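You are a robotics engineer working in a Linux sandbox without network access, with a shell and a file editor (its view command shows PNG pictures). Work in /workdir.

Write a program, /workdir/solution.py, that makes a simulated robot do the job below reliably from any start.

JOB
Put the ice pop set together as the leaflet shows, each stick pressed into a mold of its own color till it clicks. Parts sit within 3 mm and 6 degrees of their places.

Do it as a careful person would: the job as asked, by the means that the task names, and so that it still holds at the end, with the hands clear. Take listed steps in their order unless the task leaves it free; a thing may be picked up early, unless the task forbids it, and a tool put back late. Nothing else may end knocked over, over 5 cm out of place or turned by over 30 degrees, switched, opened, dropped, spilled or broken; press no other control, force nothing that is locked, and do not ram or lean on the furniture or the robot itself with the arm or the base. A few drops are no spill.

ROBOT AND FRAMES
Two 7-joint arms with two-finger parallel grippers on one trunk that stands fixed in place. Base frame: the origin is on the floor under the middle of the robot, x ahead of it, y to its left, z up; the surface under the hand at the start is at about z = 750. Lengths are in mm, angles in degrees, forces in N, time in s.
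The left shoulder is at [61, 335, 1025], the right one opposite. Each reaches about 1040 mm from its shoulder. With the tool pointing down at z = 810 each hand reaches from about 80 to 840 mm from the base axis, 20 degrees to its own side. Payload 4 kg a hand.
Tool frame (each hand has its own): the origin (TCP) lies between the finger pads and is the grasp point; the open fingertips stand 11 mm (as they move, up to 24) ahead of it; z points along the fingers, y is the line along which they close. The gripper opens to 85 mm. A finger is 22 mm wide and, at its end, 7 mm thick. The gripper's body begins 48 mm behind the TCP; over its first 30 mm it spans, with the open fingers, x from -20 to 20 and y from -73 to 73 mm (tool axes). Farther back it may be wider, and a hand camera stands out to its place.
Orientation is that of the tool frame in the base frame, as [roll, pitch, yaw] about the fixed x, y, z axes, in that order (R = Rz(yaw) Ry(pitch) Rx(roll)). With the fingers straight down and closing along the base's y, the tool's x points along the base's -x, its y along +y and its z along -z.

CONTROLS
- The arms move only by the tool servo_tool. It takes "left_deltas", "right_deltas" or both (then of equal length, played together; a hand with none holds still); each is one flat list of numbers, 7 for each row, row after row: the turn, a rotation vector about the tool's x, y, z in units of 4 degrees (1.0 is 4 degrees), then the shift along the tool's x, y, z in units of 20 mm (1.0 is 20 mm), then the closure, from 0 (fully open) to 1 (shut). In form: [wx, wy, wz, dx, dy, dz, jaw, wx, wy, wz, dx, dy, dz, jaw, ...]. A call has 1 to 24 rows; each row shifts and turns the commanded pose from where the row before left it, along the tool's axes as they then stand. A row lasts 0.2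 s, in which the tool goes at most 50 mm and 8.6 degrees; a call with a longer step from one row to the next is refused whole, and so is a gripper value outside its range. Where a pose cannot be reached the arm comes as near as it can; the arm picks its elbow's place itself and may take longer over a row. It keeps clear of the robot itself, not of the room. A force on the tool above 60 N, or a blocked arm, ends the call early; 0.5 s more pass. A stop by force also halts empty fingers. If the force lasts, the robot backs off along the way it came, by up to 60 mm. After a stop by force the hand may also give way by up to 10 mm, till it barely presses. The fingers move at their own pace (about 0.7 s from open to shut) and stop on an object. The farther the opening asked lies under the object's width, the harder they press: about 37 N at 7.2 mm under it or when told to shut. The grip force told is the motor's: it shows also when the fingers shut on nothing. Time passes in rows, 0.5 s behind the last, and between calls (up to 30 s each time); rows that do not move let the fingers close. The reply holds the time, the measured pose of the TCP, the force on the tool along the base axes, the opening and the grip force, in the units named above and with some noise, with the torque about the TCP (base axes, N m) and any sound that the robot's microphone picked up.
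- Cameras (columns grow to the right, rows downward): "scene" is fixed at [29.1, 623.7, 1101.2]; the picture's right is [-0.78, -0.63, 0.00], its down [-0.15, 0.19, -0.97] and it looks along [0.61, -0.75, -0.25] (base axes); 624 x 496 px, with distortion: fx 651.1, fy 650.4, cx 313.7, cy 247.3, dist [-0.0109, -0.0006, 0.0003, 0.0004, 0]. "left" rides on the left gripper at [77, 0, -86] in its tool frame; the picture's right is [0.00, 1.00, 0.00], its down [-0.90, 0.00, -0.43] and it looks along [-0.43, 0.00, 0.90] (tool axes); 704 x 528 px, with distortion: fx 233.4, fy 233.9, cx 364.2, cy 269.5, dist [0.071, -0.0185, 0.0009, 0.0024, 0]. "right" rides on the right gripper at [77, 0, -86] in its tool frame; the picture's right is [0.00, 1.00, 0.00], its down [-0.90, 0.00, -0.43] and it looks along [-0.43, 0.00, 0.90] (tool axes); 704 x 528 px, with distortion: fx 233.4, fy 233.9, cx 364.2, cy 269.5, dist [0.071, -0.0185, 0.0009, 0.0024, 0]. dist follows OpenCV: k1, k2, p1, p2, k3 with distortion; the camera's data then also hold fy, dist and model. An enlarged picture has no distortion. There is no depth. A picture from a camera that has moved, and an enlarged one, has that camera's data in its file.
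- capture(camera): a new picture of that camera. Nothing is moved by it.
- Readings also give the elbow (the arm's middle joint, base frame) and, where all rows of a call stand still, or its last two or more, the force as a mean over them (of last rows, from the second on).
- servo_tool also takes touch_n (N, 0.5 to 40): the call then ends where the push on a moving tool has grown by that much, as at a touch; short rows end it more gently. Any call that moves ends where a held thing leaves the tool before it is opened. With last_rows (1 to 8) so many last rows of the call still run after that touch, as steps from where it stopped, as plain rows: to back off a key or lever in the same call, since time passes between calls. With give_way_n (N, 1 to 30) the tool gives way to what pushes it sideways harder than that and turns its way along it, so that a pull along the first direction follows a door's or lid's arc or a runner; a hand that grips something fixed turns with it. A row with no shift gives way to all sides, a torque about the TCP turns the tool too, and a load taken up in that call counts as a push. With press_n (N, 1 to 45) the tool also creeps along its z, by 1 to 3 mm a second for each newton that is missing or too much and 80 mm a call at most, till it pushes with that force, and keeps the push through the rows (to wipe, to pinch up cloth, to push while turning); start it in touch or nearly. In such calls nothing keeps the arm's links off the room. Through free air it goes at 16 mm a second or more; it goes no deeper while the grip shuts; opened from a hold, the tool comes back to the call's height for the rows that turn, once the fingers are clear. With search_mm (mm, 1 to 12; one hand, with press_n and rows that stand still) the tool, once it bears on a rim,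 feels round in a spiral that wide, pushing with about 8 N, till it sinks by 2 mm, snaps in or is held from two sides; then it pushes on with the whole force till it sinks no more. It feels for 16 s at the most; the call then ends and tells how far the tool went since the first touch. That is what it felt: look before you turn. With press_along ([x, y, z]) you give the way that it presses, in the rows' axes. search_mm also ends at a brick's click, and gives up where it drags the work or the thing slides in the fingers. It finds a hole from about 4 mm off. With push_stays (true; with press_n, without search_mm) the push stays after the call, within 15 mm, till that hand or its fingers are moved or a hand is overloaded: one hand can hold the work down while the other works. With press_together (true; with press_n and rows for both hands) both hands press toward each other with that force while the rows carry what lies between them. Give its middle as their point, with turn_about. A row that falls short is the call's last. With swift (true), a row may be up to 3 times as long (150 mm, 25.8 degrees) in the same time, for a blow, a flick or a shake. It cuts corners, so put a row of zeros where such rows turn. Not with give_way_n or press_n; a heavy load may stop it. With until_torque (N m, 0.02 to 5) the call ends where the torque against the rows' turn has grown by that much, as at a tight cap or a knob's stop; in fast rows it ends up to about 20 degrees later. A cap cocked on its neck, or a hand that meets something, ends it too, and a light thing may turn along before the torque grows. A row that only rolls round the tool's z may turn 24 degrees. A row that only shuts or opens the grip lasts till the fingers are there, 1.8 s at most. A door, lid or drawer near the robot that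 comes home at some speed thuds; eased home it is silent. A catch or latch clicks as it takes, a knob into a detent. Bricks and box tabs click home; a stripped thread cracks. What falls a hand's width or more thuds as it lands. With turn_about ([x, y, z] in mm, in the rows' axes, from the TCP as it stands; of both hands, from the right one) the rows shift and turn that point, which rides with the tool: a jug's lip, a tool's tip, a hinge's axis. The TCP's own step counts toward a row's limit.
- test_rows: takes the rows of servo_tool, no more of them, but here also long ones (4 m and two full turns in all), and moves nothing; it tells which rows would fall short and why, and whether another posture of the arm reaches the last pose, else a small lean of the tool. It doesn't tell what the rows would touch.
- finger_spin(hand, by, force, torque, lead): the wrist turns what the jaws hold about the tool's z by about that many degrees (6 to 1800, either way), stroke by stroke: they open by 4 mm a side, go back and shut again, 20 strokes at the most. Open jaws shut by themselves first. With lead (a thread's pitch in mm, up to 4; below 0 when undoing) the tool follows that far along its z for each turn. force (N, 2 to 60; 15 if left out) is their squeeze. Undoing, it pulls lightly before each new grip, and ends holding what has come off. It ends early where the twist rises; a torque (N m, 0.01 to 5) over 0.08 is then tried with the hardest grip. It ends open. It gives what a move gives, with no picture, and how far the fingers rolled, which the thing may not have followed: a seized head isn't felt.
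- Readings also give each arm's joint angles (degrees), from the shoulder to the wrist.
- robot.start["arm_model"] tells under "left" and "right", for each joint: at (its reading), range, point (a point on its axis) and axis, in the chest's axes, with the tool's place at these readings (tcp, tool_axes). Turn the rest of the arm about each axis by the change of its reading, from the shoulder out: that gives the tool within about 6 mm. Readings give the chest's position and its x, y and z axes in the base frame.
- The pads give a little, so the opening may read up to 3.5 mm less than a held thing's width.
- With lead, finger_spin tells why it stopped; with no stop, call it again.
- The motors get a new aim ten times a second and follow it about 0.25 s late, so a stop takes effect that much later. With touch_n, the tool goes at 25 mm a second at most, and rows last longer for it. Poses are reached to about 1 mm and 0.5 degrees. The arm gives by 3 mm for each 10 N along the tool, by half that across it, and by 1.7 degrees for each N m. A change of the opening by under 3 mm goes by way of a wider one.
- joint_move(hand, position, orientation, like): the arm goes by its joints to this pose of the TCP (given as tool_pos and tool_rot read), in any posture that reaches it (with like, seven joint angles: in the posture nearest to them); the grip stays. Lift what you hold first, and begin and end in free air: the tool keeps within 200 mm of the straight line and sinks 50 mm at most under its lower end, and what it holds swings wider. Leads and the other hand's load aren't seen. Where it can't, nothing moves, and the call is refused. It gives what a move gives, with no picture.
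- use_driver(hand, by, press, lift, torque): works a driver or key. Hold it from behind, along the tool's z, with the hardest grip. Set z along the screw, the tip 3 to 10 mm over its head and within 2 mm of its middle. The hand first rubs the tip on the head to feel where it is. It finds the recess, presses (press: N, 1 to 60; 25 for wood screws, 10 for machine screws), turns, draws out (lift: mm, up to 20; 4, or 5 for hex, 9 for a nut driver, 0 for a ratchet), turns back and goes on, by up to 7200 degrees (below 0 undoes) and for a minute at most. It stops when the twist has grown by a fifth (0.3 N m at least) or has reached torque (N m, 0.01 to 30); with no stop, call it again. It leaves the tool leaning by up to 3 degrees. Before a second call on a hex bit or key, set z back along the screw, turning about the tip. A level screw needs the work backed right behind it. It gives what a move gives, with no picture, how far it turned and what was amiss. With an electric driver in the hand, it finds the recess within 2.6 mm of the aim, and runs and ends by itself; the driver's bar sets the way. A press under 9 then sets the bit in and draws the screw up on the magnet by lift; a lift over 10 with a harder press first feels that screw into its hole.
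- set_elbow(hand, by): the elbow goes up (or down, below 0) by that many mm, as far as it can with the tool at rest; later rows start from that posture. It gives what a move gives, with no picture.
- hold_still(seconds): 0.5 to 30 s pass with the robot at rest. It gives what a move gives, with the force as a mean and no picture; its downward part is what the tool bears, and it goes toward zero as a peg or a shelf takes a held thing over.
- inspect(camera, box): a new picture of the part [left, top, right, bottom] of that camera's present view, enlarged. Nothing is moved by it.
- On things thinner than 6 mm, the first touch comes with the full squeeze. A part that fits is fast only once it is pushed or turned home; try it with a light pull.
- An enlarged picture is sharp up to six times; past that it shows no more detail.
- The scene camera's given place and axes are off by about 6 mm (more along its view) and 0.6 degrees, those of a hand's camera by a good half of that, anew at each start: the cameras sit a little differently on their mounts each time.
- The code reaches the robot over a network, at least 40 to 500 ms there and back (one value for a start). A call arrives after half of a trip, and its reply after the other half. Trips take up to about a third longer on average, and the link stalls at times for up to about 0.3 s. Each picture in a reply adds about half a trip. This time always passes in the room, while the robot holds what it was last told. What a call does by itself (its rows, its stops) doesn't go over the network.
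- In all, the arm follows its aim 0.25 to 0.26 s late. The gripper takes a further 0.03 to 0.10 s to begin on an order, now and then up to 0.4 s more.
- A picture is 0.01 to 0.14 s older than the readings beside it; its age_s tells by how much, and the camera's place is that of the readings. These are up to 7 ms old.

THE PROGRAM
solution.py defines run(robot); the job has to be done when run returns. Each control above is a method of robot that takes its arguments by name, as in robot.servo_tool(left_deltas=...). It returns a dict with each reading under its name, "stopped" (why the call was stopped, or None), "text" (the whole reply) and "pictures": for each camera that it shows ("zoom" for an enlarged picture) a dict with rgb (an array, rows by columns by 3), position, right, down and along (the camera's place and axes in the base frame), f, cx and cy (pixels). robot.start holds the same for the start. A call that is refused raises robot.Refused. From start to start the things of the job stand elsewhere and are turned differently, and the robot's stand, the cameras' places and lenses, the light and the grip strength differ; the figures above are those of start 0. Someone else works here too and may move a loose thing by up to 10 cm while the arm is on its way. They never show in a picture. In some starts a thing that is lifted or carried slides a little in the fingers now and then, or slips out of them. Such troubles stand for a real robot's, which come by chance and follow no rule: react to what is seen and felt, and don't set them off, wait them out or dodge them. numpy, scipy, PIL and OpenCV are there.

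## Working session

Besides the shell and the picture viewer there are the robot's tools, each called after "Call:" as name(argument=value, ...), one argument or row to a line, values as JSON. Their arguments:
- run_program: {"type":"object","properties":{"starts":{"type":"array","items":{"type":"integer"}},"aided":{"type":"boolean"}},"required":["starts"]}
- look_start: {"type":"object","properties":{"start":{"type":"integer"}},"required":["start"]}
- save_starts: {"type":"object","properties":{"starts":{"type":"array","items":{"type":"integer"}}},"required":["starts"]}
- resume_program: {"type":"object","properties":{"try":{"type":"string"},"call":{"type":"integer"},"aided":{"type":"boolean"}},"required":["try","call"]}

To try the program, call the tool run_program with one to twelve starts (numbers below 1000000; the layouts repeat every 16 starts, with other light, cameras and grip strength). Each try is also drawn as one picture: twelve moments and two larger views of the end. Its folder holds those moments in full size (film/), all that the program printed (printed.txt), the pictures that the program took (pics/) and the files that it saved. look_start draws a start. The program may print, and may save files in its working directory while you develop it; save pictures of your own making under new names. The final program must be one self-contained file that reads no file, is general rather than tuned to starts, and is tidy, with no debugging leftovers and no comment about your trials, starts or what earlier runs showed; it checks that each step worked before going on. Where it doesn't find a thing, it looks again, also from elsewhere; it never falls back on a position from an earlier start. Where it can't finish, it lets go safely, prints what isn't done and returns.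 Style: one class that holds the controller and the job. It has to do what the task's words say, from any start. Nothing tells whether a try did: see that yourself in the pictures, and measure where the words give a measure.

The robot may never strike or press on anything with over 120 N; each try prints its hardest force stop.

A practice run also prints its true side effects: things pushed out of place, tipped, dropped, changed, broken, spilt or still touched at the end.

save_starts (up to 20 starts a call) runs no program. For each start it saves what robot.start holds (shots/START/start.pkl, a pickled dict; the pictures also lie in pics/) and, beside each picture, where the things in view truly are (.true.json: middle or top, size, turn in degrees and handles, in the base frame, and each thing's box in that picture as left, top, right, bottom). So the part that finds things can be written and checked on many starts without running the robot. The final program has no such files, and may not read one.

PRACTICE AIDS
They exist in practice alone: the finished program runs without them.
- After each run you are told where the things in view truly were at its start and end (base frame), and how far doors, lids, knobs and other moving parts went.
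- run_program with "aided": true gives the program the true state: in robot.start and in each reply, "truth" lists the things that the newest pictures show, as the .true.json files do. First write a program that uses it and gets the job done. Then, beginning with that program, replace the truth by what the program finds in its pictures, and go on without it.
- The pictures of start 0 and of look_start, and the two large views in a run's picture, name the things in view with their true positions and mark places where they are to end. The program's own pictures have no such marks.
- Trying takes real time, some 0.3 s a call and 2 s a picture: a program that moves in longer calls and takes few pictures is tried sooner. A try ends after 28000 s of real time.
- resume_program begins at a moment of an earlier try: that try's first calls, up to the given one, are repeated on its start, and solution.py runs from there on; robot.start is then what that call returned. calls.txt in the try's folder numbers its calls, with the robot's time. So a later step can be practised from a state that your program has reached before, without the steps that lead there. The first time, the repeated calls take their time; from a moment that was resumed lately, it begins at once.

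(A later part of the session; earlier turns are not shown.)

View /workdir/v/a.png

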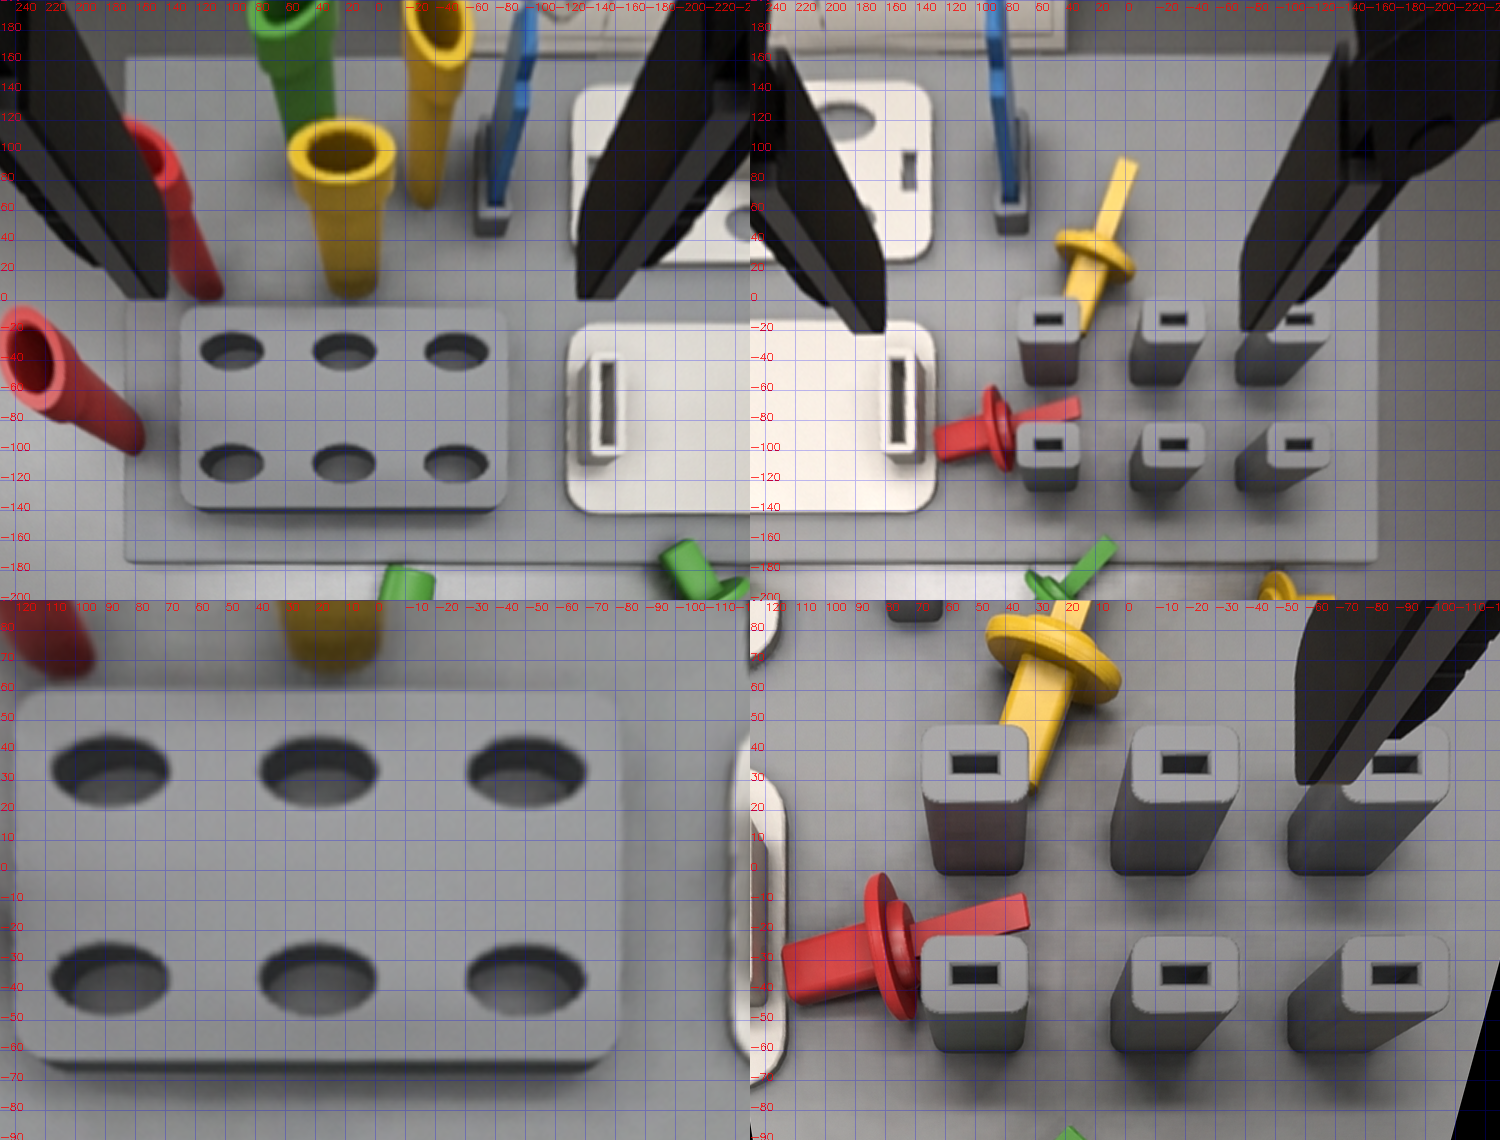

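```bash
cd /workdir && ls && cat lib1.py && cat g0.py
```

```text
b.py
chk.py
fitdims.py
g0.py
gr.py
lib0.py
lib1.py
mont.py
pics
rect.py
runs
shots
sm.py
solution.py
start0
v
import numpy as np, pickle, time
from scipy.spatial.transform import Rotation
from types import SimpleNamespace as Record
def pose(p=(0,0,0),R=None):
    T=np.eye(4);T[:3,3]=p
    if R is not None: T[:3,:3]=R
    return T
def turn(ax,*deg): return Rotation.from_euler(ax,deg if len(deg)>1 else deg[0],degrees=True).as_matrix()
def unit(v): return v/(np.linalg.norm(v,axis=-1,keepdims=True)+1e-12)
DOWN=np.diag([-1.,1,-1])
def twists(axes):
    a,b,c=axes[...,:-2,:],axes[...,1:-1,:],axes[...,2:,:]
    return np.degrees(np.arctan2((np.cross(a,c)*b).sum(-1),(a*c).sum(-1)-(a*b).sum(-1)*(c*b).sum(-1)))
def make_arm(m,chest):
    P=np.array(m['point'])+chest;A=unit(np.array(m['axis']));tool=pose(np.array(m['tcp'])+chest,Rotation.from_matrix(np.array(m['tool_axes']).T).as_matrix())
    links=np.array([(P[3]-P[1])@A[2],(P[5]-P[3])@A[4],(tool[:3,3]-P[5])@A[6]])
    return Record(P=P,A=A,tool=tool,at=np.array(m['at']),range=np.array(m['range']),links=abs(links),sign=np.sign(links),
        bend=np.sign(np.cross(A[2],A[4])@A[3]),shoulder=np.array([P[0,0],P[0,1],P[1,2]]),zero=np.array(m['at'])-twists(np.vstack([[1,0,0],A,tool[:3,1]])))
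def postures(arm,T,swivels=np.arange(-80,81,10)):
    """T (N,4,4) -> q (N,K,7), elbow (N,K,3)"""
    l1,l2,l3=arm.links;z=T[:,None,:3,2];W=T[:,None,:3,3]-l3*z
    d=np.linalg.norm(W-arm.shoulder,axis=-1,keepdims=True);n=(W-arm.shoulder)/d;d=np.minimum(d,l1+l2-.1)
    side=unit(np.cross([0,0,1],n));up=np.cross(n,side);c=np.clip((l1*l1+d*d-l2*l2)/(2*l1*d),-1,1)
    s=np.radians(swivels)[None,:,None];u=c*n+np.sqrt(1-c*c)*(np.cos(s)*up+np.sin(s)*side);f=unit(d*n-l1*u)
    a3,a5,a7=arm.sign[0]*u,arm.sign[1]*f,arm.sign[2]*z;out=[]
    for s2 in(1,-1):
        for s6 in(1,-1):
            ax=np.stack(np.broadcast_arrays([1.,0,0],arm.A[0],s2*unit(np.cross(arm.A[0],a3)),a3,arm.bend*unit(np.cross(a3,a5)),a5,s6*unit(np.cross(a5,a7)),a7,T[:,None,:3,1]),-2)
            out.append((twists(ax)+arm.zero+180)%360-180)
    return np.concatenate(out,1),np.tile(arm.shoulder+l1*u,(1,4,1))
def forward(arm,q):
    q=np.atleast_2d(q);R=np.tile(np.eye(3),(len(q),1,1));p=np.zeros((len(q),3));pts=[]
    for j in range(7):
        c=R@arm.P[j]+p;pts.append(c);Rj=Rotation.from_rotvec(R@arm.A[j]*np.radians(q[:,j:j+1]-arm.at[j])).as_matrix()
        R=Rj@R;p=np.einsum('nij,nj->ni',Rj,p-c)+c
    T=np.tile(np.eye(4),(len(q),1,1));T[:,:3,:3]=R;T[:,:3,3]=p
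    return T@arm.tool,np.stack(pts,1)
class X:
    def __init__(s,robot):
        s.robot=robot;s.r=robot.start;s.jaw={'left':0,'right':0};s.shots=[]
        s.arm={h:make_arm(robot.start['arm_model'][h],np.array(s.r['chest position'])) for h in s.jaw}
        s.cmd={h:s.T(h) for h in s.jaw}
    def T(s,h): return pose(s.r[h+'_tool_pos'],turn('xyz',*s.r[h+'_tool_rot']))
    def go(s,h,T,step=30,ang=8,tag='',rest=2,**k):
        A=s.cmd[h];rv=Rotation.from_matrix(A[:3,:3].T@T[:3,:3]).as_rotvec();d=T[:3,3]-A[:3,3]
        n=max(1,int(np.ceil(max(np.linalg.norm(d)/step,np.degrees(np.linalg.norm(rv))/ang))));rows=[]
        for i in range(n):
            R=A[:3,:3]@Rotation.from_rotvec(rv*i/n).as_matrix()
            rows.append(list(np.degrees(rv)/n/4)+list(R.T@d/n/20)+[s.jaw[h]])
        rows+=[[0]*6+[s.jaw[h]]]*rest
        for i in range(0,len(rows),24):
            s.r=s.robot.servo_tool(**{h+'_deltas':[float(v) for r in rows[i:i+24] for v in r]},**k)
            if s.r['stopped']: break
        s.cmd[h]=s.T(h) if s.r['stopped'] or 'press_n' in k else T.copy()
        s.say(h,T,tag)
    def fix(s,h,T):
        s.cmd[h]=s.T(h);s.go(h,T,tag='fix')
    def up(s,h,dz,**k):
        T=s.cmd[h].copy();T[2,3]+=dz;s.go(h,T,**k)
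    def say(s,h,T=None,tag=''):
        A=s.T(h);e=''
        if T is not None: e=f"err {np.round(A[:3,3]-T[:3,3],1)} {np.round(Rotation.from_matrix(A[:3,:3]@T[:3,:3].T).as_rotvec(degrees=True),1)}"
        std=('time','left_','right_','chest','right joints','left joints')
        extra=[l for l in s.r['text'].split('\n') if not l.startswith(std)]
        print(tag,h[0],s.r['time'],s.r[h+'_tool_pos'],e,'q',np.round(s.r[h+'_joint angles']).astype(int),'F',s.r.get(h+'_mean force',s.r[h+'_wrist_force']),'w',s.r[h+'_gripper_width'],s.r[h+'_finger_force'],extra or '',s.r['stopped'] or '')
    def best(s,h,T):
        a=s.arm[h];q,e=postures(a,T[None]);q=q[0];m=np.minimum(q-a.range[:,0],a.range[:,1]-q)
        c=(np.clip(30-m,0,None)**2).sum(1)/10+(m.min(1)<3)*1e4+abs(q-s.r[h+'_joint angles']).sum(1)*.1-e[0,:,2]*.1+(q[:,1]<0)*100
        return q[c.argmin()]
    def jm(s,h,T):
        like=s.best(h,T);t=time.time()
        try: s.r=s.robot.joint_move(hand=h,position=T[:3,3].tolist(),orientation=Rotation.from_matrix(T[:3,:3]).as_euler('xyz',degrees=True).tolist(),like=like.tolist())
        except s.robot.Refused as e: print('REFUSED',e,like.round());return
        s.cmd[h]=T.copy();s.say(h,T,f'jm {like.round().astype(int)} {time.time()-t:.1f}')
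    def grip(s,h,j,n=1):
        s.jaw[h]=j;s.r=s.robot.servo_tool(**{h+'_deltas':[0,0,0,0,0,0,j]*n});s.say(h,None,'grip')
    def still(s,t=0.5,h=None):
        s.r=s.robot.hold_still(seconds=t)
        if h: s.say(h,s.cmd[h],'still')
    def shot(s,c,box=None,tag=''):
        r=s.robot.capture(camera=c) if box is None else s.robot.inspect(camera=c,box=[int(b) for b in box])
        p=dict(list(r['pictures'].values())[0]);p['cam']=c;p['tag']=tag;p['truth']=r.get('truth')
        if c!='scene': p['T']=s.T(c);p['w']=s.r[c+'_gripper_width']
        p['TT']={h:(s.T(h),s.r[h+'_gripper_width']) for h in ('left','right')}
        s.shots.append(p);return p
    def zoom(s,c,P,rad,tag=''):
        if c=='scene': p=s.robot.start['pictures'][c];q=np.array([p['right'],p['down'],p['along']])@(np.array(P)-p['position']);f,cx,cy=p['f'],p['cx'],p['cy'];H,W=p['rgb'].shape[:2]
        else:
            T=s.T(c);q=np.array([[0,1,0],[-.902,0,-.431],[-.431,0,.902]])@(T[:3,:3].T@(np.array(P)-T[:3,3])-[77,0,-87]);f,cx,cy=233.4,364,269.5;W,H=704,528
        u=cx+f*q[0]/q[2];v=cy+f*q[1]/q[2];r=f*rad/q[2]
        return s.shot(c,[max(0,u-r*W/H),max(0,v-r),min(W,u+r*W/H),min(H,v+r)],tag)
    def save(s): pickle.dump(s.shots,open('shots.pkl','wb'))
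import cv2, numpy as np, pickle
from types import SimpleNamespace as Record
from scipy.spatial.transform import Rotation
from scipy.optimize import least_squares
def pose(p=(0,0,0),R=None):
    T=np.eye(4);T[:3,3]=p
    if R is not None: T[:3,:3]=R
    return T
def turn(ax,deg): return Rotation.from_euler(ax,deg,degrees=True).as_matrix()
def apply(T,P): return P@T[:3,:3].T+T[:3,3]
def nudged(T,x): return pose(T[:3,3]+x[3:],Rotation.from_rotvec(x[:3]).as_matrix()@T[:3,:3])
def ring(z,a,b,r=None,at=(0,0),n=10):
    ra,rb=(a,b) if r is None else (r,r)
    t=np.concatenate([np.linspace(0,np.pi/2,n+1)+k*np.pi/2 for k in range(4)])
    sx=np.repeat([1,-1,-1,1],n+1);sy=np.repeat([1,1,-1,-1],n+1)
    return np.stack([at[0]+sx*(a-ra)+ra*np.cos(t),at[1]+sy*(b-rb)+rb*np.sin(t),np.full(len(t),z)],1)
def mkview(p,mount=None):
    rgb=p['rgb'];f=p['f'];cx,cy=p['cx'],p['cy']
    if 'dist' in p:
        K=np.array([[f,0,cx],[0,p['fy'],cy],[0,0,1]]);N=np.array([[f,0,cx],[0,f,cy],[0,0,1]])
        rgb=cv2.undistort(rgb,K,np.array(p['dist']),None,N)
    C=pose(p['position'],Rotation.from_matrix(np.array([p['right'],p['down'],p['along']]).T).as_matrix())
    return Record(rgb=rgb,f=f,c=np.array([cx,cy]),given=C,C=C,tool=p.get('T'),cam=p['cam'],maps={})
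def project(v,P):
    q=(P-v.C[:3,3])@v.C[:3,:3]
    return v.c+v.f*q[...,:2]/q[...,2:],q[...,2]
HUE={'red':0,'yellow':45,'green':110,'blue':210}
def signal(v,c):
    if c not in v.maps:
        im=cv2.GaussianBlur(v.rgb.astype('f4'),(0,0),.7)
        if c=='white': m=im.mean(2)/150
        else:
            h,s,val=cv2.split(cv2.cvtColor(im,cv2.COLOR_RGB2HSV))
            s=s*val/(val+15)
            m=np.clip(s/.55,0,1)*np.clip((28-abs((h-HUE[c]+180)%360-180))/10,0,1)
        v.maps[c]=m.astype('f4')
    return v.maps[c]
def along_edges(A,B,step):
    L=np.linalg.norm(B-A,axis=1);s=np.concatenate([[0],np.cumsum(L)])
    t=np.arange(step/2,s[-1],step);i=np.searchsorted(s,t)-1
    return i,(t-s[i])/L[i]
def outline(v,T,solids,rims,step=2.):
    """returns (which, i0, i1, frac, normal2d)"""
    out=[];hulls=[]
    for S in solids:
        uv,_=project(v,apply(T,S));i=cv2.convexHull(uv.astype('f4'),returnPoints=False)[:,0];hulls.append((i,uv[i]))
    for k,S in enumerate(solids):
        i,uv=hulls[k];j=np.roll(i,-1);e,t=along_edges(S[i],S[j],step)
        d=np.roll(uv,-1,0)-uv;n=np.stack([d[:,1],-d[:,0]],1)[e];n/=np.linalg.norm(n,axis=1)[:,None]
        X=S[i[e]]+(S[j[e]]-S[i[e]])*t[:,None];u,z=project(v,apply(T,X));keep=np.ones(len(X),bool)
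        for m,(_,w) in enumerate(hulls):
            if m!=k:
                d=np.roll(w,-1,0)-w;nn=np.stack([d[:,1],-d[:,0]],1);nn/=np.linalg.norm(nn,axis=1)[:,None]+1e-9
                keep&=((u@nn.T-(nn*w).sum(1)).max(1)>.6*v.f/z)
        out+= [(k,a,b,c,*d) for a,b,c,d in zip(i[e][keep],j[e][keep],t[keep],n[keep])]
    for k,S in enumerate(rims):
        i=np.arange(len(S));j=np.roll(i,-1);e,t=along_edges(S[i],S[j],step)
        uv,_=project(v,apply(T,S));d=uv[j]-uv;n=np.stack([-d[:,1],d[:,0]],1)[e];n/=np.linalg.norm(n,axis=1)[:,None]
        out+= [(k+len(solids),a,b,c,*d) for a,b,c,d in zip(i[e],j[e],t,n)]
    return np.array(out)
def pts(o,shapes):
    off=np.cumsum([0]+[len(s) for s in shapes]);V=np.vstack(shapes);k=off[o[:,0].astype(int)]
    A=V[k+o[:,1].astype(int)];B=V[k+o[:,2].astype(int)]
    return A+(B-A)*o[:,3:4]
def search(v,c,X,n,reach):
    u,z=project(v,X);px=v.f/np.median(z);L=max(3,reach*px);t=np.arange(-L-2,L+2.01,.5)
    g=(u[:,None]+t[None,:,None]*n[:,None]).astype('f4')
    pr=cv2.remap(signal(v,c),g[...,0],g[...,1],cv2.INTER_LINEAR,borderValue=np.nan)
    d=np.nan_to_num(pr[:,:-4]-pr[:,4:]);t=t[2:-2]
    k=np.clip((d*np.exp(-.5*(t/L)**2)).argmax(1),1,len(t)-2);r=np.arange(len(k))
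    a,b,cc=d[r,k-1],d[r,k],d[r,k+1];s=t[k]+.5*np.clip(.5*(a-cc)/np.minimum(a-2*b+cc,-1e-6),-1,1)
    return u+n*s[:,None],(b>(.06 if c=='white' else .2))&(abs(s)<L-.5)&np.isfinite(pr).all(1)
```

```bash
cd /workdir && cat fitdims.py && cat sm.py && cat mont.py && cat rect.py && cat solution.py
```

```text
from g0 import *
import sys
S=pickle.load(open('runs/003_start0/shots.pkl','rb'))
D=dict(pa=122,pb=57,pr=18,hx=64,hy=32,ha=21.6,hb=13.2,hz=-9.5,sx=108,sa=4.4,sb=12.4,fa=124.5,fb=62,fr=20,ka=4.4,kb=25.4,kz=12.5,fz=-7,
 m0a=16,m0b=9.5,m1a=21,m1b=12.7,mz=27,mca=25.5,mcb=15.5,mbev=1.5,
 bw=6,bt=1.7,ga=16,gb=8.6,gz0=-1,gz1=6,ca=27,cb=16,cz1=11,cbev=1,hw=11,ht=6,hr=3,hbev=1.2,
 lz=31,tw=12,lbev=1.5,lt=4,lw=25)
def shapes(kind,D):
    d=Record(**D)
    if kind=='plate': return [],[ring(-8,d.pa,d.pb,d.pr)]+[ring(d.hz,d.ha,d.hb,at=(x*d.hx,y*d.hy))[::-1] for x in(-1,0,1) for y in(-1,1)]+[ring(d.hz,d.sa,d.sb,.1,at=(x*d.sx,0),n=1)[::-1] for x in(-1,1)]
    if kind=='foot': return [],[ring(d.fz,d.fa,d.fb,d.fr)]+[ring(d.kz,d.ka,d.kb,.1,at=(x*d.sx,0),n=1)[::-1] for x in(-1,1)]
    if kind=='mold': return [np.vstack([ring(-43,d.m0a-d.mbev,d.m0b-d.mbev),ring(-43+d.mbev,d.m0a,d.m0b),ring(d.mz,d.m1a,d.m1b)]),np.vstack([ring(d.mz,d.mca,d.mcb),ring(43,d.mca,d.mcb)])],[]
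    if kind=='stick': return [np.vstack([ring(z,d.bw,d.bt,.2,n=1) for z in(-48,d.gz0)]),np.vstack([ring(d.gz0,d.ga-1,d.gb-1),ring(d.gz0+1,d.ga,d.gb),ring(d.gz1,d.ga,d.gb)]),
       np.vstack([ring(d.gz1,d.ca,d.cb),ring(d.cz1-d.cbev,d.ca,d.cb),ring(d.cz1,d.ca-d.cbev,d.cb-d.cbev)]),np.vstack([ring(d.cz1,d.hw,d.ht,d.hr,n=3),ring(48-d.hbev,d.hw,d.ht,d.hr,n=3),ring(48,d.hw-d.hbev,d.ht-d.hbev,d.hr-d.hbev,n=3)])],[]
    if kind=='leg': return [np.vstack([ring(z,d.lt,d.lw,.2,n=1) for z in(-28,d.lz)]),np.vstack([ring(d.lz,d.lt,d.tw,.2,n=1),ring(42-d.lbev,d.lt,d.tw,.2,n=1),ring(42,d.lt-d.lbev,d.tw-d.lbev,.2,n=1)])],[]
def tp(c,yaw,tilt): return pose(c,turn('z',yaw)@turn('x',tilt))
things=[['plate','white',tp([698,-120,776],-90,0),[1,4,13,16]],['foot','white',tp([538,-120,775],-90,0),[2,5,14,17]],
 ['stick','green',tp([421,-326,767],-134,104),[20,22,23,24,25]],['mold','green',tp([396,115,763],78,-86),[27,31,35]],['mold','red',tp([530,294,805],-165,0),[28,32,36]],['leg','blue',tp([693,55,804],-90,0),[29,33,37]]]
V=[mkview(p) for p in S]
M0=pose([77,0,-86],Rotation.from_matrix(np.array([[0,1,0],[-.902,0,-.431],[-.431,0,.902]]).T).as_matrix())
M={'left':M0,'right':M0};given=len(sys.argv)>1
def setc(M):
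    for v in V: v.C=(v.given@np.linalg.inv(M0) if given else v.tool)@M[v.cam]
keys=list(D)
for it,reach in enumerate([6,5,4,3,2,1.5,1.2,1,1]):
    setc(M);obs=[]
    for ti,(k,c,T,vs) in enumerate(things):
        so,ri=shapes(k,D)
        for i in vs:
            o=outline(V[i],T,so,ri);X=apply(T,pts(o,so+ri));q,ok=search(V[i],c,X,o[:,4:],reach);obs.append((ti,i,o[ok],q[ok]))
    def unpack(x):
        return {h:nudged(M[h],x[6*j:6*j+6]) for j,h in enumerate(M)},[nudged(t[2],x[12+6*j:18+6*j]) for j,t in enumerate(things)],{k:D[k]+x[-len(keys)+j] for j,k in enumerate(keys)}
    def res(x,split=False):
        m,Ts,d=unpack(x);setc(m);r=[];sh={k:sum(shapes(k,d),[]) for k in set(t[0] for t in things)}
        for ti,i,o,q in obs:
            u,z=project(V[i],apply(Ts[ti],pts(o,sh[things[ti][0]])));r.append(((u-q)*o[:,4:]).sum(1)*z/V[i].f)
        if split: return r
        pr=[x[-len(keys):]*(30 if it<3 else .3),x[:12]*np.tile([10,10,10,.1,.1,.1],2)]
        for j in (0,1,4,5): pr.append(Ts[j][:2,2]*2000)
        pr.append(np.array([Ts[0][2,3]-776,Ts[1][2,3]-775,Ts[4][2,3]-805,Ts[5][2,3]-804,d["pa"]-122.5,d["fa"]-125]).repeat(50)*1)
        return np.concatenate(r+pr)
    x=least_squares(res,np.zeros(12+6*len(things)+len(keys)),loss='cauchy',f_scale=reach/5,max_nfev=6,x_scale='jac').x
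    r=res(x,True);M,Ts,D=unpack(x)
    for t,T in zip(things,Ts): t[2]=T
print([(i,len(a),round(float(np.median(abs(a))),2)) for (_,i,_,_),a in zip(obs,r)])
print({k:round(float(v),2) for k,v in D.items()})
for h in M: print(h,M[h][:3,3].round(2),Rotation.from_matrix(M[h][:3,:3]@M0[:3,:3].T).as_rotvec(degrees=True).round(2))
for t in things: print(t[0],t[2][:3,3].round(2),Rotation.from_matrix(t[2][:3,:3]).as_euler('ZXY',degrees=True).round(2))
setc(M);ims=[]
for ti,i,o,q in obs:
    if i not in (1,2,20,24,31,28,29,22,35): continue
    k,c,T,_=things[ti];so,ri=shapes(k,D);o=outline(V[i],T,so,ri,1);u,_=project(V[i],apply(T,pts(o,so+ri)));im=V[i].rgb.copy()
    for a in u: cv2.circle(im,tuple((a*16).astype(int)),14,(255,0,255),-1,cv2.LINE_AA,4)
    c=np.zeros((528,704,3),'u1');c[:im.shape[0],:im.shape[1]]=im[:528,:704];ims.append(cv2.resize(c,None,fx=.7,fy=.7,interpolation=cv2.INTER_AREA))
cv2.imwrite('v/a.png',np.vstack([np.hstack(ims[i:i+3]) for i in(0,3,6)])[...,::-1])
import sys,pickle
from PIL import Image
S=pickle.load(open(sys.argv[1]+'/shots.pkl','rb'))
if len(sys.argv)<3:
    print(' '.join(f"{i}:{s['cam'][0]}/{s['tag']}" for i,s in enumerate(S)));sys.exit()
out=sys.argv[2]; cols=int(sys.argv[3]); sc=float(sys.argv[4])
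ims=[Image.fromarray(S[int(i)]['rgb']) for i in sys.argv[5:]]
ims=[i.resize((int(i.width*sc),int(i.height*sc)),Image.LANCZOS) if sc!=1 else i for i in ims]
w=max(i.width for i in ims);h=max(i.height for i in ims)
M=Image.new('RGB',(w*cols,h*((len(ims)+cols-1)//cols)))
for k,i in enumerate(ims): M.paste(i,((k%cols)*w,(k//cols)*h))
M.save(out)
import sys
from PIL import Image
out=sys.argv[1]; cols=int(sys.argv[2]); sc=float(sys.argv[3]); fs=sys.argv[4:]
ims=[Image.open(f).convert('RGB') for f in fs]
ims=[i.resize((int(i.width*sc),int(i.height*sc)),Image.LANCZOS) if sc!=1 else i for i in ims]
w=max(i.width for i in ims);h=max(i.height for i in ims)
M=Image.new('RGB',(w*cols,h*((len(ims)+cols-1)//cols)))
for k,i in enumerate(ims): M.paste(i,((k%cols)*w,(k//cols)*h))
M.save(out)
import pickle,numpy as np,cv2
def proj(p,P,off=(0,0,0)):
    R=np.array([p['right'],p['down'],p['along']]);q=(np.asarray(P,float)-p['position']-np.array(off))@R.T
    x,y=q[...,0]/q[...,2],q[...,1]/q[...,2]
    if 'dist' in p:
        k1,k2,p1,p2,_=p['dist'];r=x*x+y*y;g=1+k1*r+k2*r*r
        x,y=x*g+2*p1*x*y+p2*(r+2*x*x),y*g+p1*(r+2*y*y)+2*p2*x*y
    return np.stack([p['cx']+p['f']*x,p['cy']+p.get('fy',p['f'])*y],-1)
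def rect(p,c,z,hx,hy,s=5,grid=10):
    xs=c[0]+hx-np.arange(int(2*hx*s))/s;ys=c[1]+hy-np.arange(int(2*hy*s))/s
    X,Y=np.meshgrid(xs,ys,indexing='ij');uv=proj(p,np.stack([X,Y,X*0+z],-1)).astype('f4')
    im=cv2.remap(p['rgb'],uv[...,0],uv[...,1],cv2.INTER_CUBIC)
    o=im.copy()
    for x in range(-int(hx//grid)*grid,int(hx)+1,grid):
        cv2.line(o,(0,int((hx-x)*s)),(im.shape[1],int((hx-x)*s)),(0,0,255),1);cv2.putText(im,str(x),(0,int((hx-x)*s)),0,.35,(255,0,0))
    for y in range(-int(hy//grid)*grid,int(hy)+1,grid):
        cv2.line(o,(int((hy-y)*s),0),(int((hy-y)*s),im.shape[0]),(0,0,255),1);cv2.putText(im,str(y),(int((hy-y)*s),10),0,.35,(255,0,0))
    return cv2.addWeighted(im,.75,o,.25,0)
import numpy as np, pickle, time
from scipy.spatial.transform import Rotation
from types import SimpleNamespace as Record
def pose(p=(0,0,0),R=None):
    T=np.eye(4);T[:3,3]=p
    if R is not None: T[:3,:3]=R
    return T
def turn(ax,*deg): return Rotation.from_euler(ax,deg if len(deg)>1 else deg[0],degrees=True).as_matrix()
def unit(v): return v/(np.linalg.norm(v,axis=-1,keepdims=True)+1e-12)
DOWN=np.diag([-1.,1,-1])
def twists(axes):
    a,b,c=axes[...,:-2,:],axes[...,1:-1,:],axes[...,2:,:]
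    return np.degrees(np.arctan2((np.cross(a,c)*b).sum(-1),(a*c).sum(-1)-(a*b).sum(-1)*(c*b).sum(-1)))
def make_arm(m,chest):
    P=np.array(m['point'])+chest;A=unit(np.array(m['axis']));tool=pose(np.array(m['tcp'])+chest,Rotation.from_matrix(np.array(m['tool_axes']).T).as_matrix())
    links=np.array([(P[3]-P[1])@A[2],(P[5]-P[3])@A[4],(tool[:3,3]-P[5])@A[6]])
    return Record(P=P,A=A,tool=tool,at=np.array(m['at']),range=np.array(m['range']),links=abs(links),sign=np.sign(links),
        bend=np.sign(np.cross(A[2],A[4])@A[3]),shoulder=np.array([P[0,0],P[0,1],P[1,2]]),zero=np.array(m['at'])-twists(np.vstack([[1,0,0],A,tool[:3,1]])))
def postures(arm,T,swivels=np.arange(-80,81,10)):
    """T (N,4,4) -> q (N,K,7), elbow (N,K,3)"""
    l1,l2,l3=arm.links;z=T[:,None,:3,2];W=T[:,None,:3,3]-l3*z
    d=np.linalg.norm(W-arm.shoulder,axis=-1,keepdims=True);n=(W-arm.shoulder)/d;d=np.minimum(d,l1+l2-.1)
    side=unit(np.cross([0,0,1],n));up=np.cross(n,side);c=np.clip((l1*l1+d*d-l2*l2)/(2*l1*d),-1,1)
    s=np.radians(swivels)[None,:,None];u=c*n+np.sqrt(1-c*c)*(np.cos(s)*up+np.sin(s)*side);f=unit(d*n-l1*u)
    a3,a5,a7=arm.sign[0]*u,arm.sign[1]*f,arm.sign[2]*z;out=[]
    for s2 in(1,-1):
        for s6 in(1,-1):
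            ax=np.stack(np.broadcast_arrays([1.,0,0],arm.A[0],s2*unit(np.cross(arm.A[0],a3)),a3,arm.bend*unit(np.cross(a3,a5)),a5,s6*unit(np.cross(a5,a7)),a7,T[:,None,:3,1]),-2)
            out.append((twists(ax)+arm.zero+180)%360-180)
    return np.concatenate(out,1),np.tile(arm.shoulder+l1*u,(1,4,1))
def forward(arm,q):
    q=np.atleast_2d(q);R=np.tile(np.eye(3),(len(q),1,1));p=np.zeros((len(q),3));pts=[]
    for j in range(7):
        c=R@arm.P[j]+p;pts.append(c);Rj=Rotation.from_rotvec(R@arm.A[j]*np.radians(q[:,j:j+1]-arm.at[j])).as_matrix()
        R=Rj@R;p=np.einsum('nij,nj->ni',Rj,p-c)+c
    T=np.tile(np.eye(4),(len(q),1,1));T[:,:3,:3]=R;T[:,:3,3]=p
    return T@arm.tool,np.stack(pts,1)
class X:
    def __init__(s,robot):
        s.robot=robot;s.r=robot.start;s.jaw={'left':0,'right':0};s.shots=[]
        s.arm={h:make_arm(robot.start['arm_model'][h],np.array(s.r['chest position'])) for h in s.jaw}
        s.cmd={h:s.T(h) for h in s.jaw}
    def T(s,h): return pose(s.r[h+'_tool_pos'],turn('xyz',*s.r[h+'_tool_rot']))
    def go(s,h,T,step=30,ang=8,tag='',rest=2,**k):
        A=s.cmd[h];rv=Rotation.from_matrix(A[:3,:3].T@T[:3,:3]).as_rotvec();d=T[:3,3]-A[:3,3]
        n=max(1,int(np.ceil(max(np.linalg.norm(d)/step,np.degrees(np.linalg.norm(rv))/ang))));rows=[]
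        for i in range(n):
            R=A[:3,:3]@Rotation.from_rotvec(rv*i/n).as_matrix()
            rows.append(list(np.degrees(rv)/n/4)+list(R.T@d/n/20)+[s.jaw[h]])
        rows+=[[0]*6+[s.jaw[h]]]*rest
        for i in range(0,len(rows),24):
            s.r=s.robot.servo_tool(**{h+'_deltas':[float(v) for r in rows[i:i+24] for v in r]},**k)
            if s.r['stopped']: break
        s.cmd[h]=s.T(h) if s.r['stopped'] or 'press_n' in k else T.copy()
        s.say(h,T,tag)
    def fix(s,h,T):
        s.cmd[h]=s.T(h);s.go(h,T,tag='fix')
    def up(s,h,dz,**k):
        T=s.cmd[h].copy();T[2,3]+=dz;s.go(h,T,**k)
    def say(s,h,T=None,tag=''):
        A=s.T(h);e=''
        if T is not None: e=f"err {np.round(A[:3,3]-T[:3,3],1)} {np.round(Rotation.from_matrix(A[:3,:3]@T[:3,:3].T).as_rotvec(degrees=True),1)}"
        std=('time','left_','right_','chest','right joints','left joints')
        extra=[l for l in s.r['text'].split('\n') if not l.startswith(std)]
        print(tag,h[0],s.r['time'],s.r[h+'_tool_pos'],e,'q',np.round(s.r[h+'_joint angles']).astype(int),'F',s.r.get(h+'_mean force',s.r[h+'_wrist_force']),'w',s.r[h+'_gripper_width'],s.r[h+'_finger_force'],extra or '',s.r['stopped'] or '')
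    def best(s,h,T):
        a=s.arm[h];q,e=postures(a,T[None]);q=q[0];m=np.minimum(q-a.range[:,0],a.range[:,1]-q)
        c=(np.clip(30-m,0,None)**2).sum(1)/10+(m.min(1)<3)*1e4+abs(q-s.r[h+'_joint angles']).sum(1)*.1-e[0,:,2]*.1+(q[:,1]<0)*100
        return q[c.argmin()]
    def jm(s,h,T):
        like=s.best(h,T);t=time.time()
        try: s.r=s.robot.joint_move(hand=h,position=T[:3,3].tolist(),orientation=Rotation.from_matrix(T[:3,:3]).as_euler('xyz',degrees=True).tolist(),like=like.tolist())
        except s.robot.Refused as e: print('REFUSED',e,like.round());return
        s.cmd[h]=T.copy();s.say(h,T,f'jm {like.round().astype(int)} {time.time()-t:.1f}')
    def grip(s,h,j,n=1):
        s.jaw[h]=j;s.r=s.robot.servo_tool(**{h+'_deltas':[0,0,0,0,0,0,j]*n});s.say(h,None,'grip')
    def still(s,t=0.5,h=None):
        s.r=s.robot.hold_still(seconds=t)
        if h: s.say(h,s.cmd[h],'still')
    def shot(s,c,box=None,tag=''):
        r=s.robot.capture(camera=c) if box is None else s.robot.inspect(camera=c,box=[int(b) for b in box])
        p=dict(list(r['pictures'].values())[0]);p['cam']=c;p['tag']=tag;p['truth']=r.get('truth')
        if c!='scene': p['T']=s.T(c);p['w']=s.r[c+'_gripper_width']
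        p['TT']={h:(s.T(h),s.r[h+'_gripper_width']) for h in ('left','right')}
        s.shots.append(p);return p
    def zoom(s,c,P,rad,tag=''):
        if c=='scene': p=s.robot.start['pictures'][c];q=np.array([p['right'],p['down'],p['along']])@(np.array(P)-p['position']);f,cx,cy=p['f'],p['cx'],p['cy'];H,W=p['rgb'].shape[:2]
        else:
            T=s.T(c);q=np.array([[0,1,0],[-.902,0,-.431],[-.431,0,.902]])@(T[:3,:3].T@(np.array(P)-T[:3,3])-[77,0,-87]);f,cx,cy=233.4,364,269.5;W,H=704,528
        u=cx+f*q[0]/q[2];v=cy+f*q[1]/q[2];r=f*rad/q[2]
        return s.shot(c,[max(0,u-r*W/H),max(0,v-r),min(W,u+r*W/H),min(H,v+r)],tag)
    def save(s): pickle.dump(s.shots,open('shots.pkl','wb'))
def run(robot):
    s0=pickle.load(open('/workdir/shots/0/start.pkl','rb'))
    print([k for k in robot.start if not k.startswith(('left','right'))])
    robot.start['arm_model']=s0['arm_model'];robot.start['pictures']=s0['pictures']
    x=X(robot)
    try: exp(x)
    finally: x.save()
def tr(x,*w): print([(t['name'][:3]+t['name'][-5:],t['centre'],t['yaw'],t['tilt']) for t in x.shots[-1]['truth'] if any(a in t['name'] for a in w) and t['centre'][2]>806])
def lift(T,d): return pose(T[:3,3]+[0,0,d],T[:3,:3])
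def exp(x):
    h='right';x.jaw={'left':.7,'right':.7};R=turn('z',-90)@DOWN
    x.jm(h,pose([698,-120,900],R));x.jm(h,pose([698,-120,830],R));x.go(h,pose([698,-120,798],R),step=5);x.grip(h,1);x.up(h,120,step=15);x.still(.5,h);x.shot(h,tag='plate')
    x.jm(h,pose([538,-120,905],R));x.jm(h,pose([538,-120,893],R));x.still();x.shot(h,tag='over');x.zoom('scene',[538,-120,840],110)
    x.up(h,-22,step=2,touch_n=10,tag='touch');x.still(.5,h);x.grip(h,.7);x.up(h,80);x.zoom('scene',[538,-120,840],110);tr(x,'plate')
    x.jm(h,pose([400,-400,1000],DOWN))
    h='left'
    for c,yaw,hole,dz in(([629,146],92,[570,-120],14),([704,170],135,[506,-56],0)):
        R=turn('z',yaw)@DOWN;x.grip(h,.45)
        x.jm(h,pose(c+[950],R));x.jm(h,pose(c+[885],R));x.go(h,pose(c+[860],R),step=5);x.grip(h,1);x.up(h,110,step=20);x.shot(h,tag='mold')
        R=turn('z',90)@DOWN
        x.jm(h,pose(hole+[970],R));x.jm(h,pose(hole+[950],R));x.shot(h,tag='over')
        x.up(h,-78+dz+(2 if dz else 0),step=5,touch_n=8,tag='touch');x.still(.5,h);x.grip(h,.56 if dz else .5);x.up(h,80);x.zoom('scene',[538,-120,840],110);tr(x,'mold')
    x.jm(h,pose([400,400,1050],DOWN))
    h='right'
    for c,yaw,hole in(([410,-464,768.6],2,[570,-120]),([421,-326,768.6],-134,[506,-56])):
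        S=pose(c,turn('z',yaw)@turn('x',104))
        G=pose([0,18,26],np.array([[0,0,1],[-1,0,0],[0,-1,0]]).T);T=S@G;x.grip(h,.55)
        x.jm(h,lift(T,150));x.jm(h,lift(T,30));x.go(h,T,step=4,touch_n=8);x.grip(h,1);x.up(h,200,step=20);x.shot(h,tag='stick');x.zoom(h,(x.T(h)@np.linalg.inv(G))[:3,3],45,'stick')
        T=pose(hole+[860],turn('z',90))@G
        x.jm(h,lift(T,120));x.jm(h,lift(T,60));x.still();x.shot(h,tag='over');x.zoom('scene',hole+[890],70)
        x.go(h,lift(T,10),step=10);x.zoom('scene',hole+[870],45)
        x.up(h,-12,step=1,touch_n=5,tag='touch');x.still(.5,h)
        for i in range(7):
            x.up(h,-1.5,step=1,tag='push')
            if 'click' in x.r['text']: break
        x.zoom('scene',hole+[870],45);x.shot(h,tag='in');tr(x,'stick')
        x.grip(h,.6);x.up(h,100);x.zoom('scene',hole+[870],45);tr(x,'stick')
```

```bash
cd /workdir && ls shots/0/pics v | head -60 && python3 mont.py v/m.png 4 0.75 $(for i in 0 1 2 3 4 5 6 7 8 9 10 11; do ls shots/$i/pics/*scene.png; done) && python3 - <<'E'
import json,glob,pickle
for s in range(16):
    seen={}
    for f in glob.glob(f'shots/{s}/pics/*.true.json'):
        d=json.load(open(f))
        if s==0 and not seen: print(type(d), (d if isinstance(d,list) else list(d.items()))[:2])
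        L=d if isinstance(d,list) else d.get('things',d)
        for t in L: seen[t['name']]=t
    print(s,len(seen))
    if s==0:
        for k,t in seen.items(): print(k,t['centre'],t['size'],t.get('yaw'),t.get('tilt'))
E
```

```text
shots/0/pics:
000_left.json
000_left.png
000_left.true.json
000_right.json
000_right.png
000_right.true.json
000_scene.json
000_scene.png
000_scene.true.json

v:
a.png
b.png
sc0.png
sc1.png
sc2.png
sc3.png
<class 'dict'> [('time_s', 0.0), ('things', [{'name': 'blue stand leg', 'centre': [693.0, 55.0, 804.0], 'size': [8.0, 50.0, 84.0], 'yaw': -90.0, 'tilt': 0, 'foot_top_z': [762.0, 846.0], 'box': [191, 273, 216, 326]}, {'name': 'blue stand leg', 'centre': [693.0, -295.0, 804.0], 'size': [8.0, 50.0, 84.0], 'yaw': -90.0, 'tilt': 0, 'foot_top_z': [762.0, 846.0], 'box': [335, 230, 361, 271]}, {'name': 'white rack plate', 'centre': [698.0, -120.0, 776.0], 'size': [245.0, 115.0, 28.0], 'yaw': -90.0, 'tilt': 0, 'foot_top_z': [762.0, 790.0], 'box': [215, 275, 351, 328]}, {'name': 'red ice pop mold', 'centre': [628.0, 247.0, 805.0], 'size': [51.0, 31.0, 86.0], 'yaw': 63.0, 'tilt': 0, 'foot_top_z': [762.0, 848.0], 'box': [81, 316, 130, 398]}, {'name': 'yellow ice pop mold', 'centre': [694.0, 100.0, 805.0], 'size': [51.0, 31.0, 86.0], 'yaw': -161.0, 'tilt': 0, 'foot_top_z': [762.0, 848.0], 'box': [155, 276, 191, 341]}, {'name': 'green ice pop mold', 'centre': [396.0, 115.0, 763.0], 'size': [51.0, 31.0, 86.0], 'yaw': 78.0, 'tilt': 86, 'foot_top_z': [741.0, 785.0], 'box': [311, 390, 396, 439]}, {'name': 'green ice pop mold', 'centre': [704.0, 170.0, 805.0], 'size': [51.0, 31.0, 86.0], 'yaw': 135.0, 'tilt': 0, 'foot_top_z': [762.0, 848.0], 'box': [110, 285, 137, 353]}, {'name': 'red ice pop mold', 'centre': [530.0, 294.0, 805.0], 'size': [51.0, 31.0, 86.0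], 'yaw': -165.0, 'tilt': 0, 'foot_top_z': [762.0, 848.0], 'box': [99, 351, 148, 446]}, {'name': 'yellow ice pop mold', 'centre': [629.0, 146.0, 805.0], 'size': [51.0, 31.0, 86.0], 'yaw': 92.0, 'tilt': 0, 'foot_top_z': [762.0, 848.0], 'box': [159, 293, 196, 366]}, {'name': 'red ice pop stick', 'centre': [525.0, -292.0, 779.0], 'size': [54.0, 32.0, 96.0], 'yaw': -171.0, 'tilt': 104, 'foot_top_z': [752.0, 807.0], 'box': [414, 270, 446, 301]}, {'name': 'yellow ice pop stick', 'centre': [636.0, -350.0, 779.0], 'size': [54.0, 32.0, 96.0], 'yaw': -112.0, 'tilt': 104, 'foot_top_z': [752.0, 807.0], 'box': [375, 254, 403, 282]}, {'name': 'green ice pop stick', 'centre': [421.0, -326.0, 767.0], 'size': [54.0, 32.0, 96.0], 'yaw': -134.0, 'tilt': 104, 'foot_top_z': [740.0, 795.0], 'box': [483, 283, 516, 319]}, {'name': 'green ice pop stick', 'centre': [414.0, -91.0, 766.0], 'size': [54.0, 32.0, 96.0], 'yaw': -56.0, 'tilt': 86, 'foot_top_z': [743.0, 789.0], 'box': [393, 331, 467, 361]}, {'name': 'red ice pop stick', 'centre': [387.0, -159.0, 766.0], 'size': [54.0, 32.0, 96.0], 'yaw': -14.0, 'tilt': 83, 'foot_top_z': [741.0, 790.0], 'box': [443, 324, 497, 349]}, {'name': 'yellow ice pop stick', 'centre': [410.0, -464.0, 767.0], 'size': [54.0, 32.0, 96.0], 'yaw': 2.0, 'tilt': 104, 'foot_top_z': [740.0, 795.0], 'box': [522, 271, 553, 291]}, {'name': 'ice pop stand foot', 'centre': [538.0, -120.0, 775.0], 'size': [250.0, 125.0, 26.0], 'yaw': -90.0, 'tilt': 0, 'foot_top_z': [762.0, 788.0], 'box': [281, 283, 438, 357]}])]
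0 9
blue stand leg [693.0, -295.0, 804.0] [8.0, 50.0, 84.0] -90.0 0
white rack plate [698.0, -120.0, 776.0] [245.0, 115.0, 28.0] -90.0 0
red ice pop mold [530.0, 294.0, 805.0] [51.0, 31.0, 86.0] -165.0 0
yellow ice pop mold [629.0, 146.0, 805.0] [51.0, 31.0, 86.0] 92.0 0
green ice pop mold [704.0, 170.0, 805.0] [51.0, 31.0, 86.0] 135.0 0
red ice pop stick [387.0, -159.0, 766.0] [54.0, 32.0, 96.0] -14.0 83
yellow ice pop stick [410.0, -464.0, 767.0] [54.0, 32.0, 96.0] 2.0 104
green ice pop stick [414.0, -91.0, 766.0] [54.0, 32.0, 96.0] -56.0 86
ice pop stand foot [538.0, -120.0, 775.0] [250.0, 125.0, 26.0] -90.0 0
1 9
2 9
3 9
4 9
5 9
6 9
7 9
8 9
9 9
10 9
11 9
12 9
13 9
14 9
15 9
```

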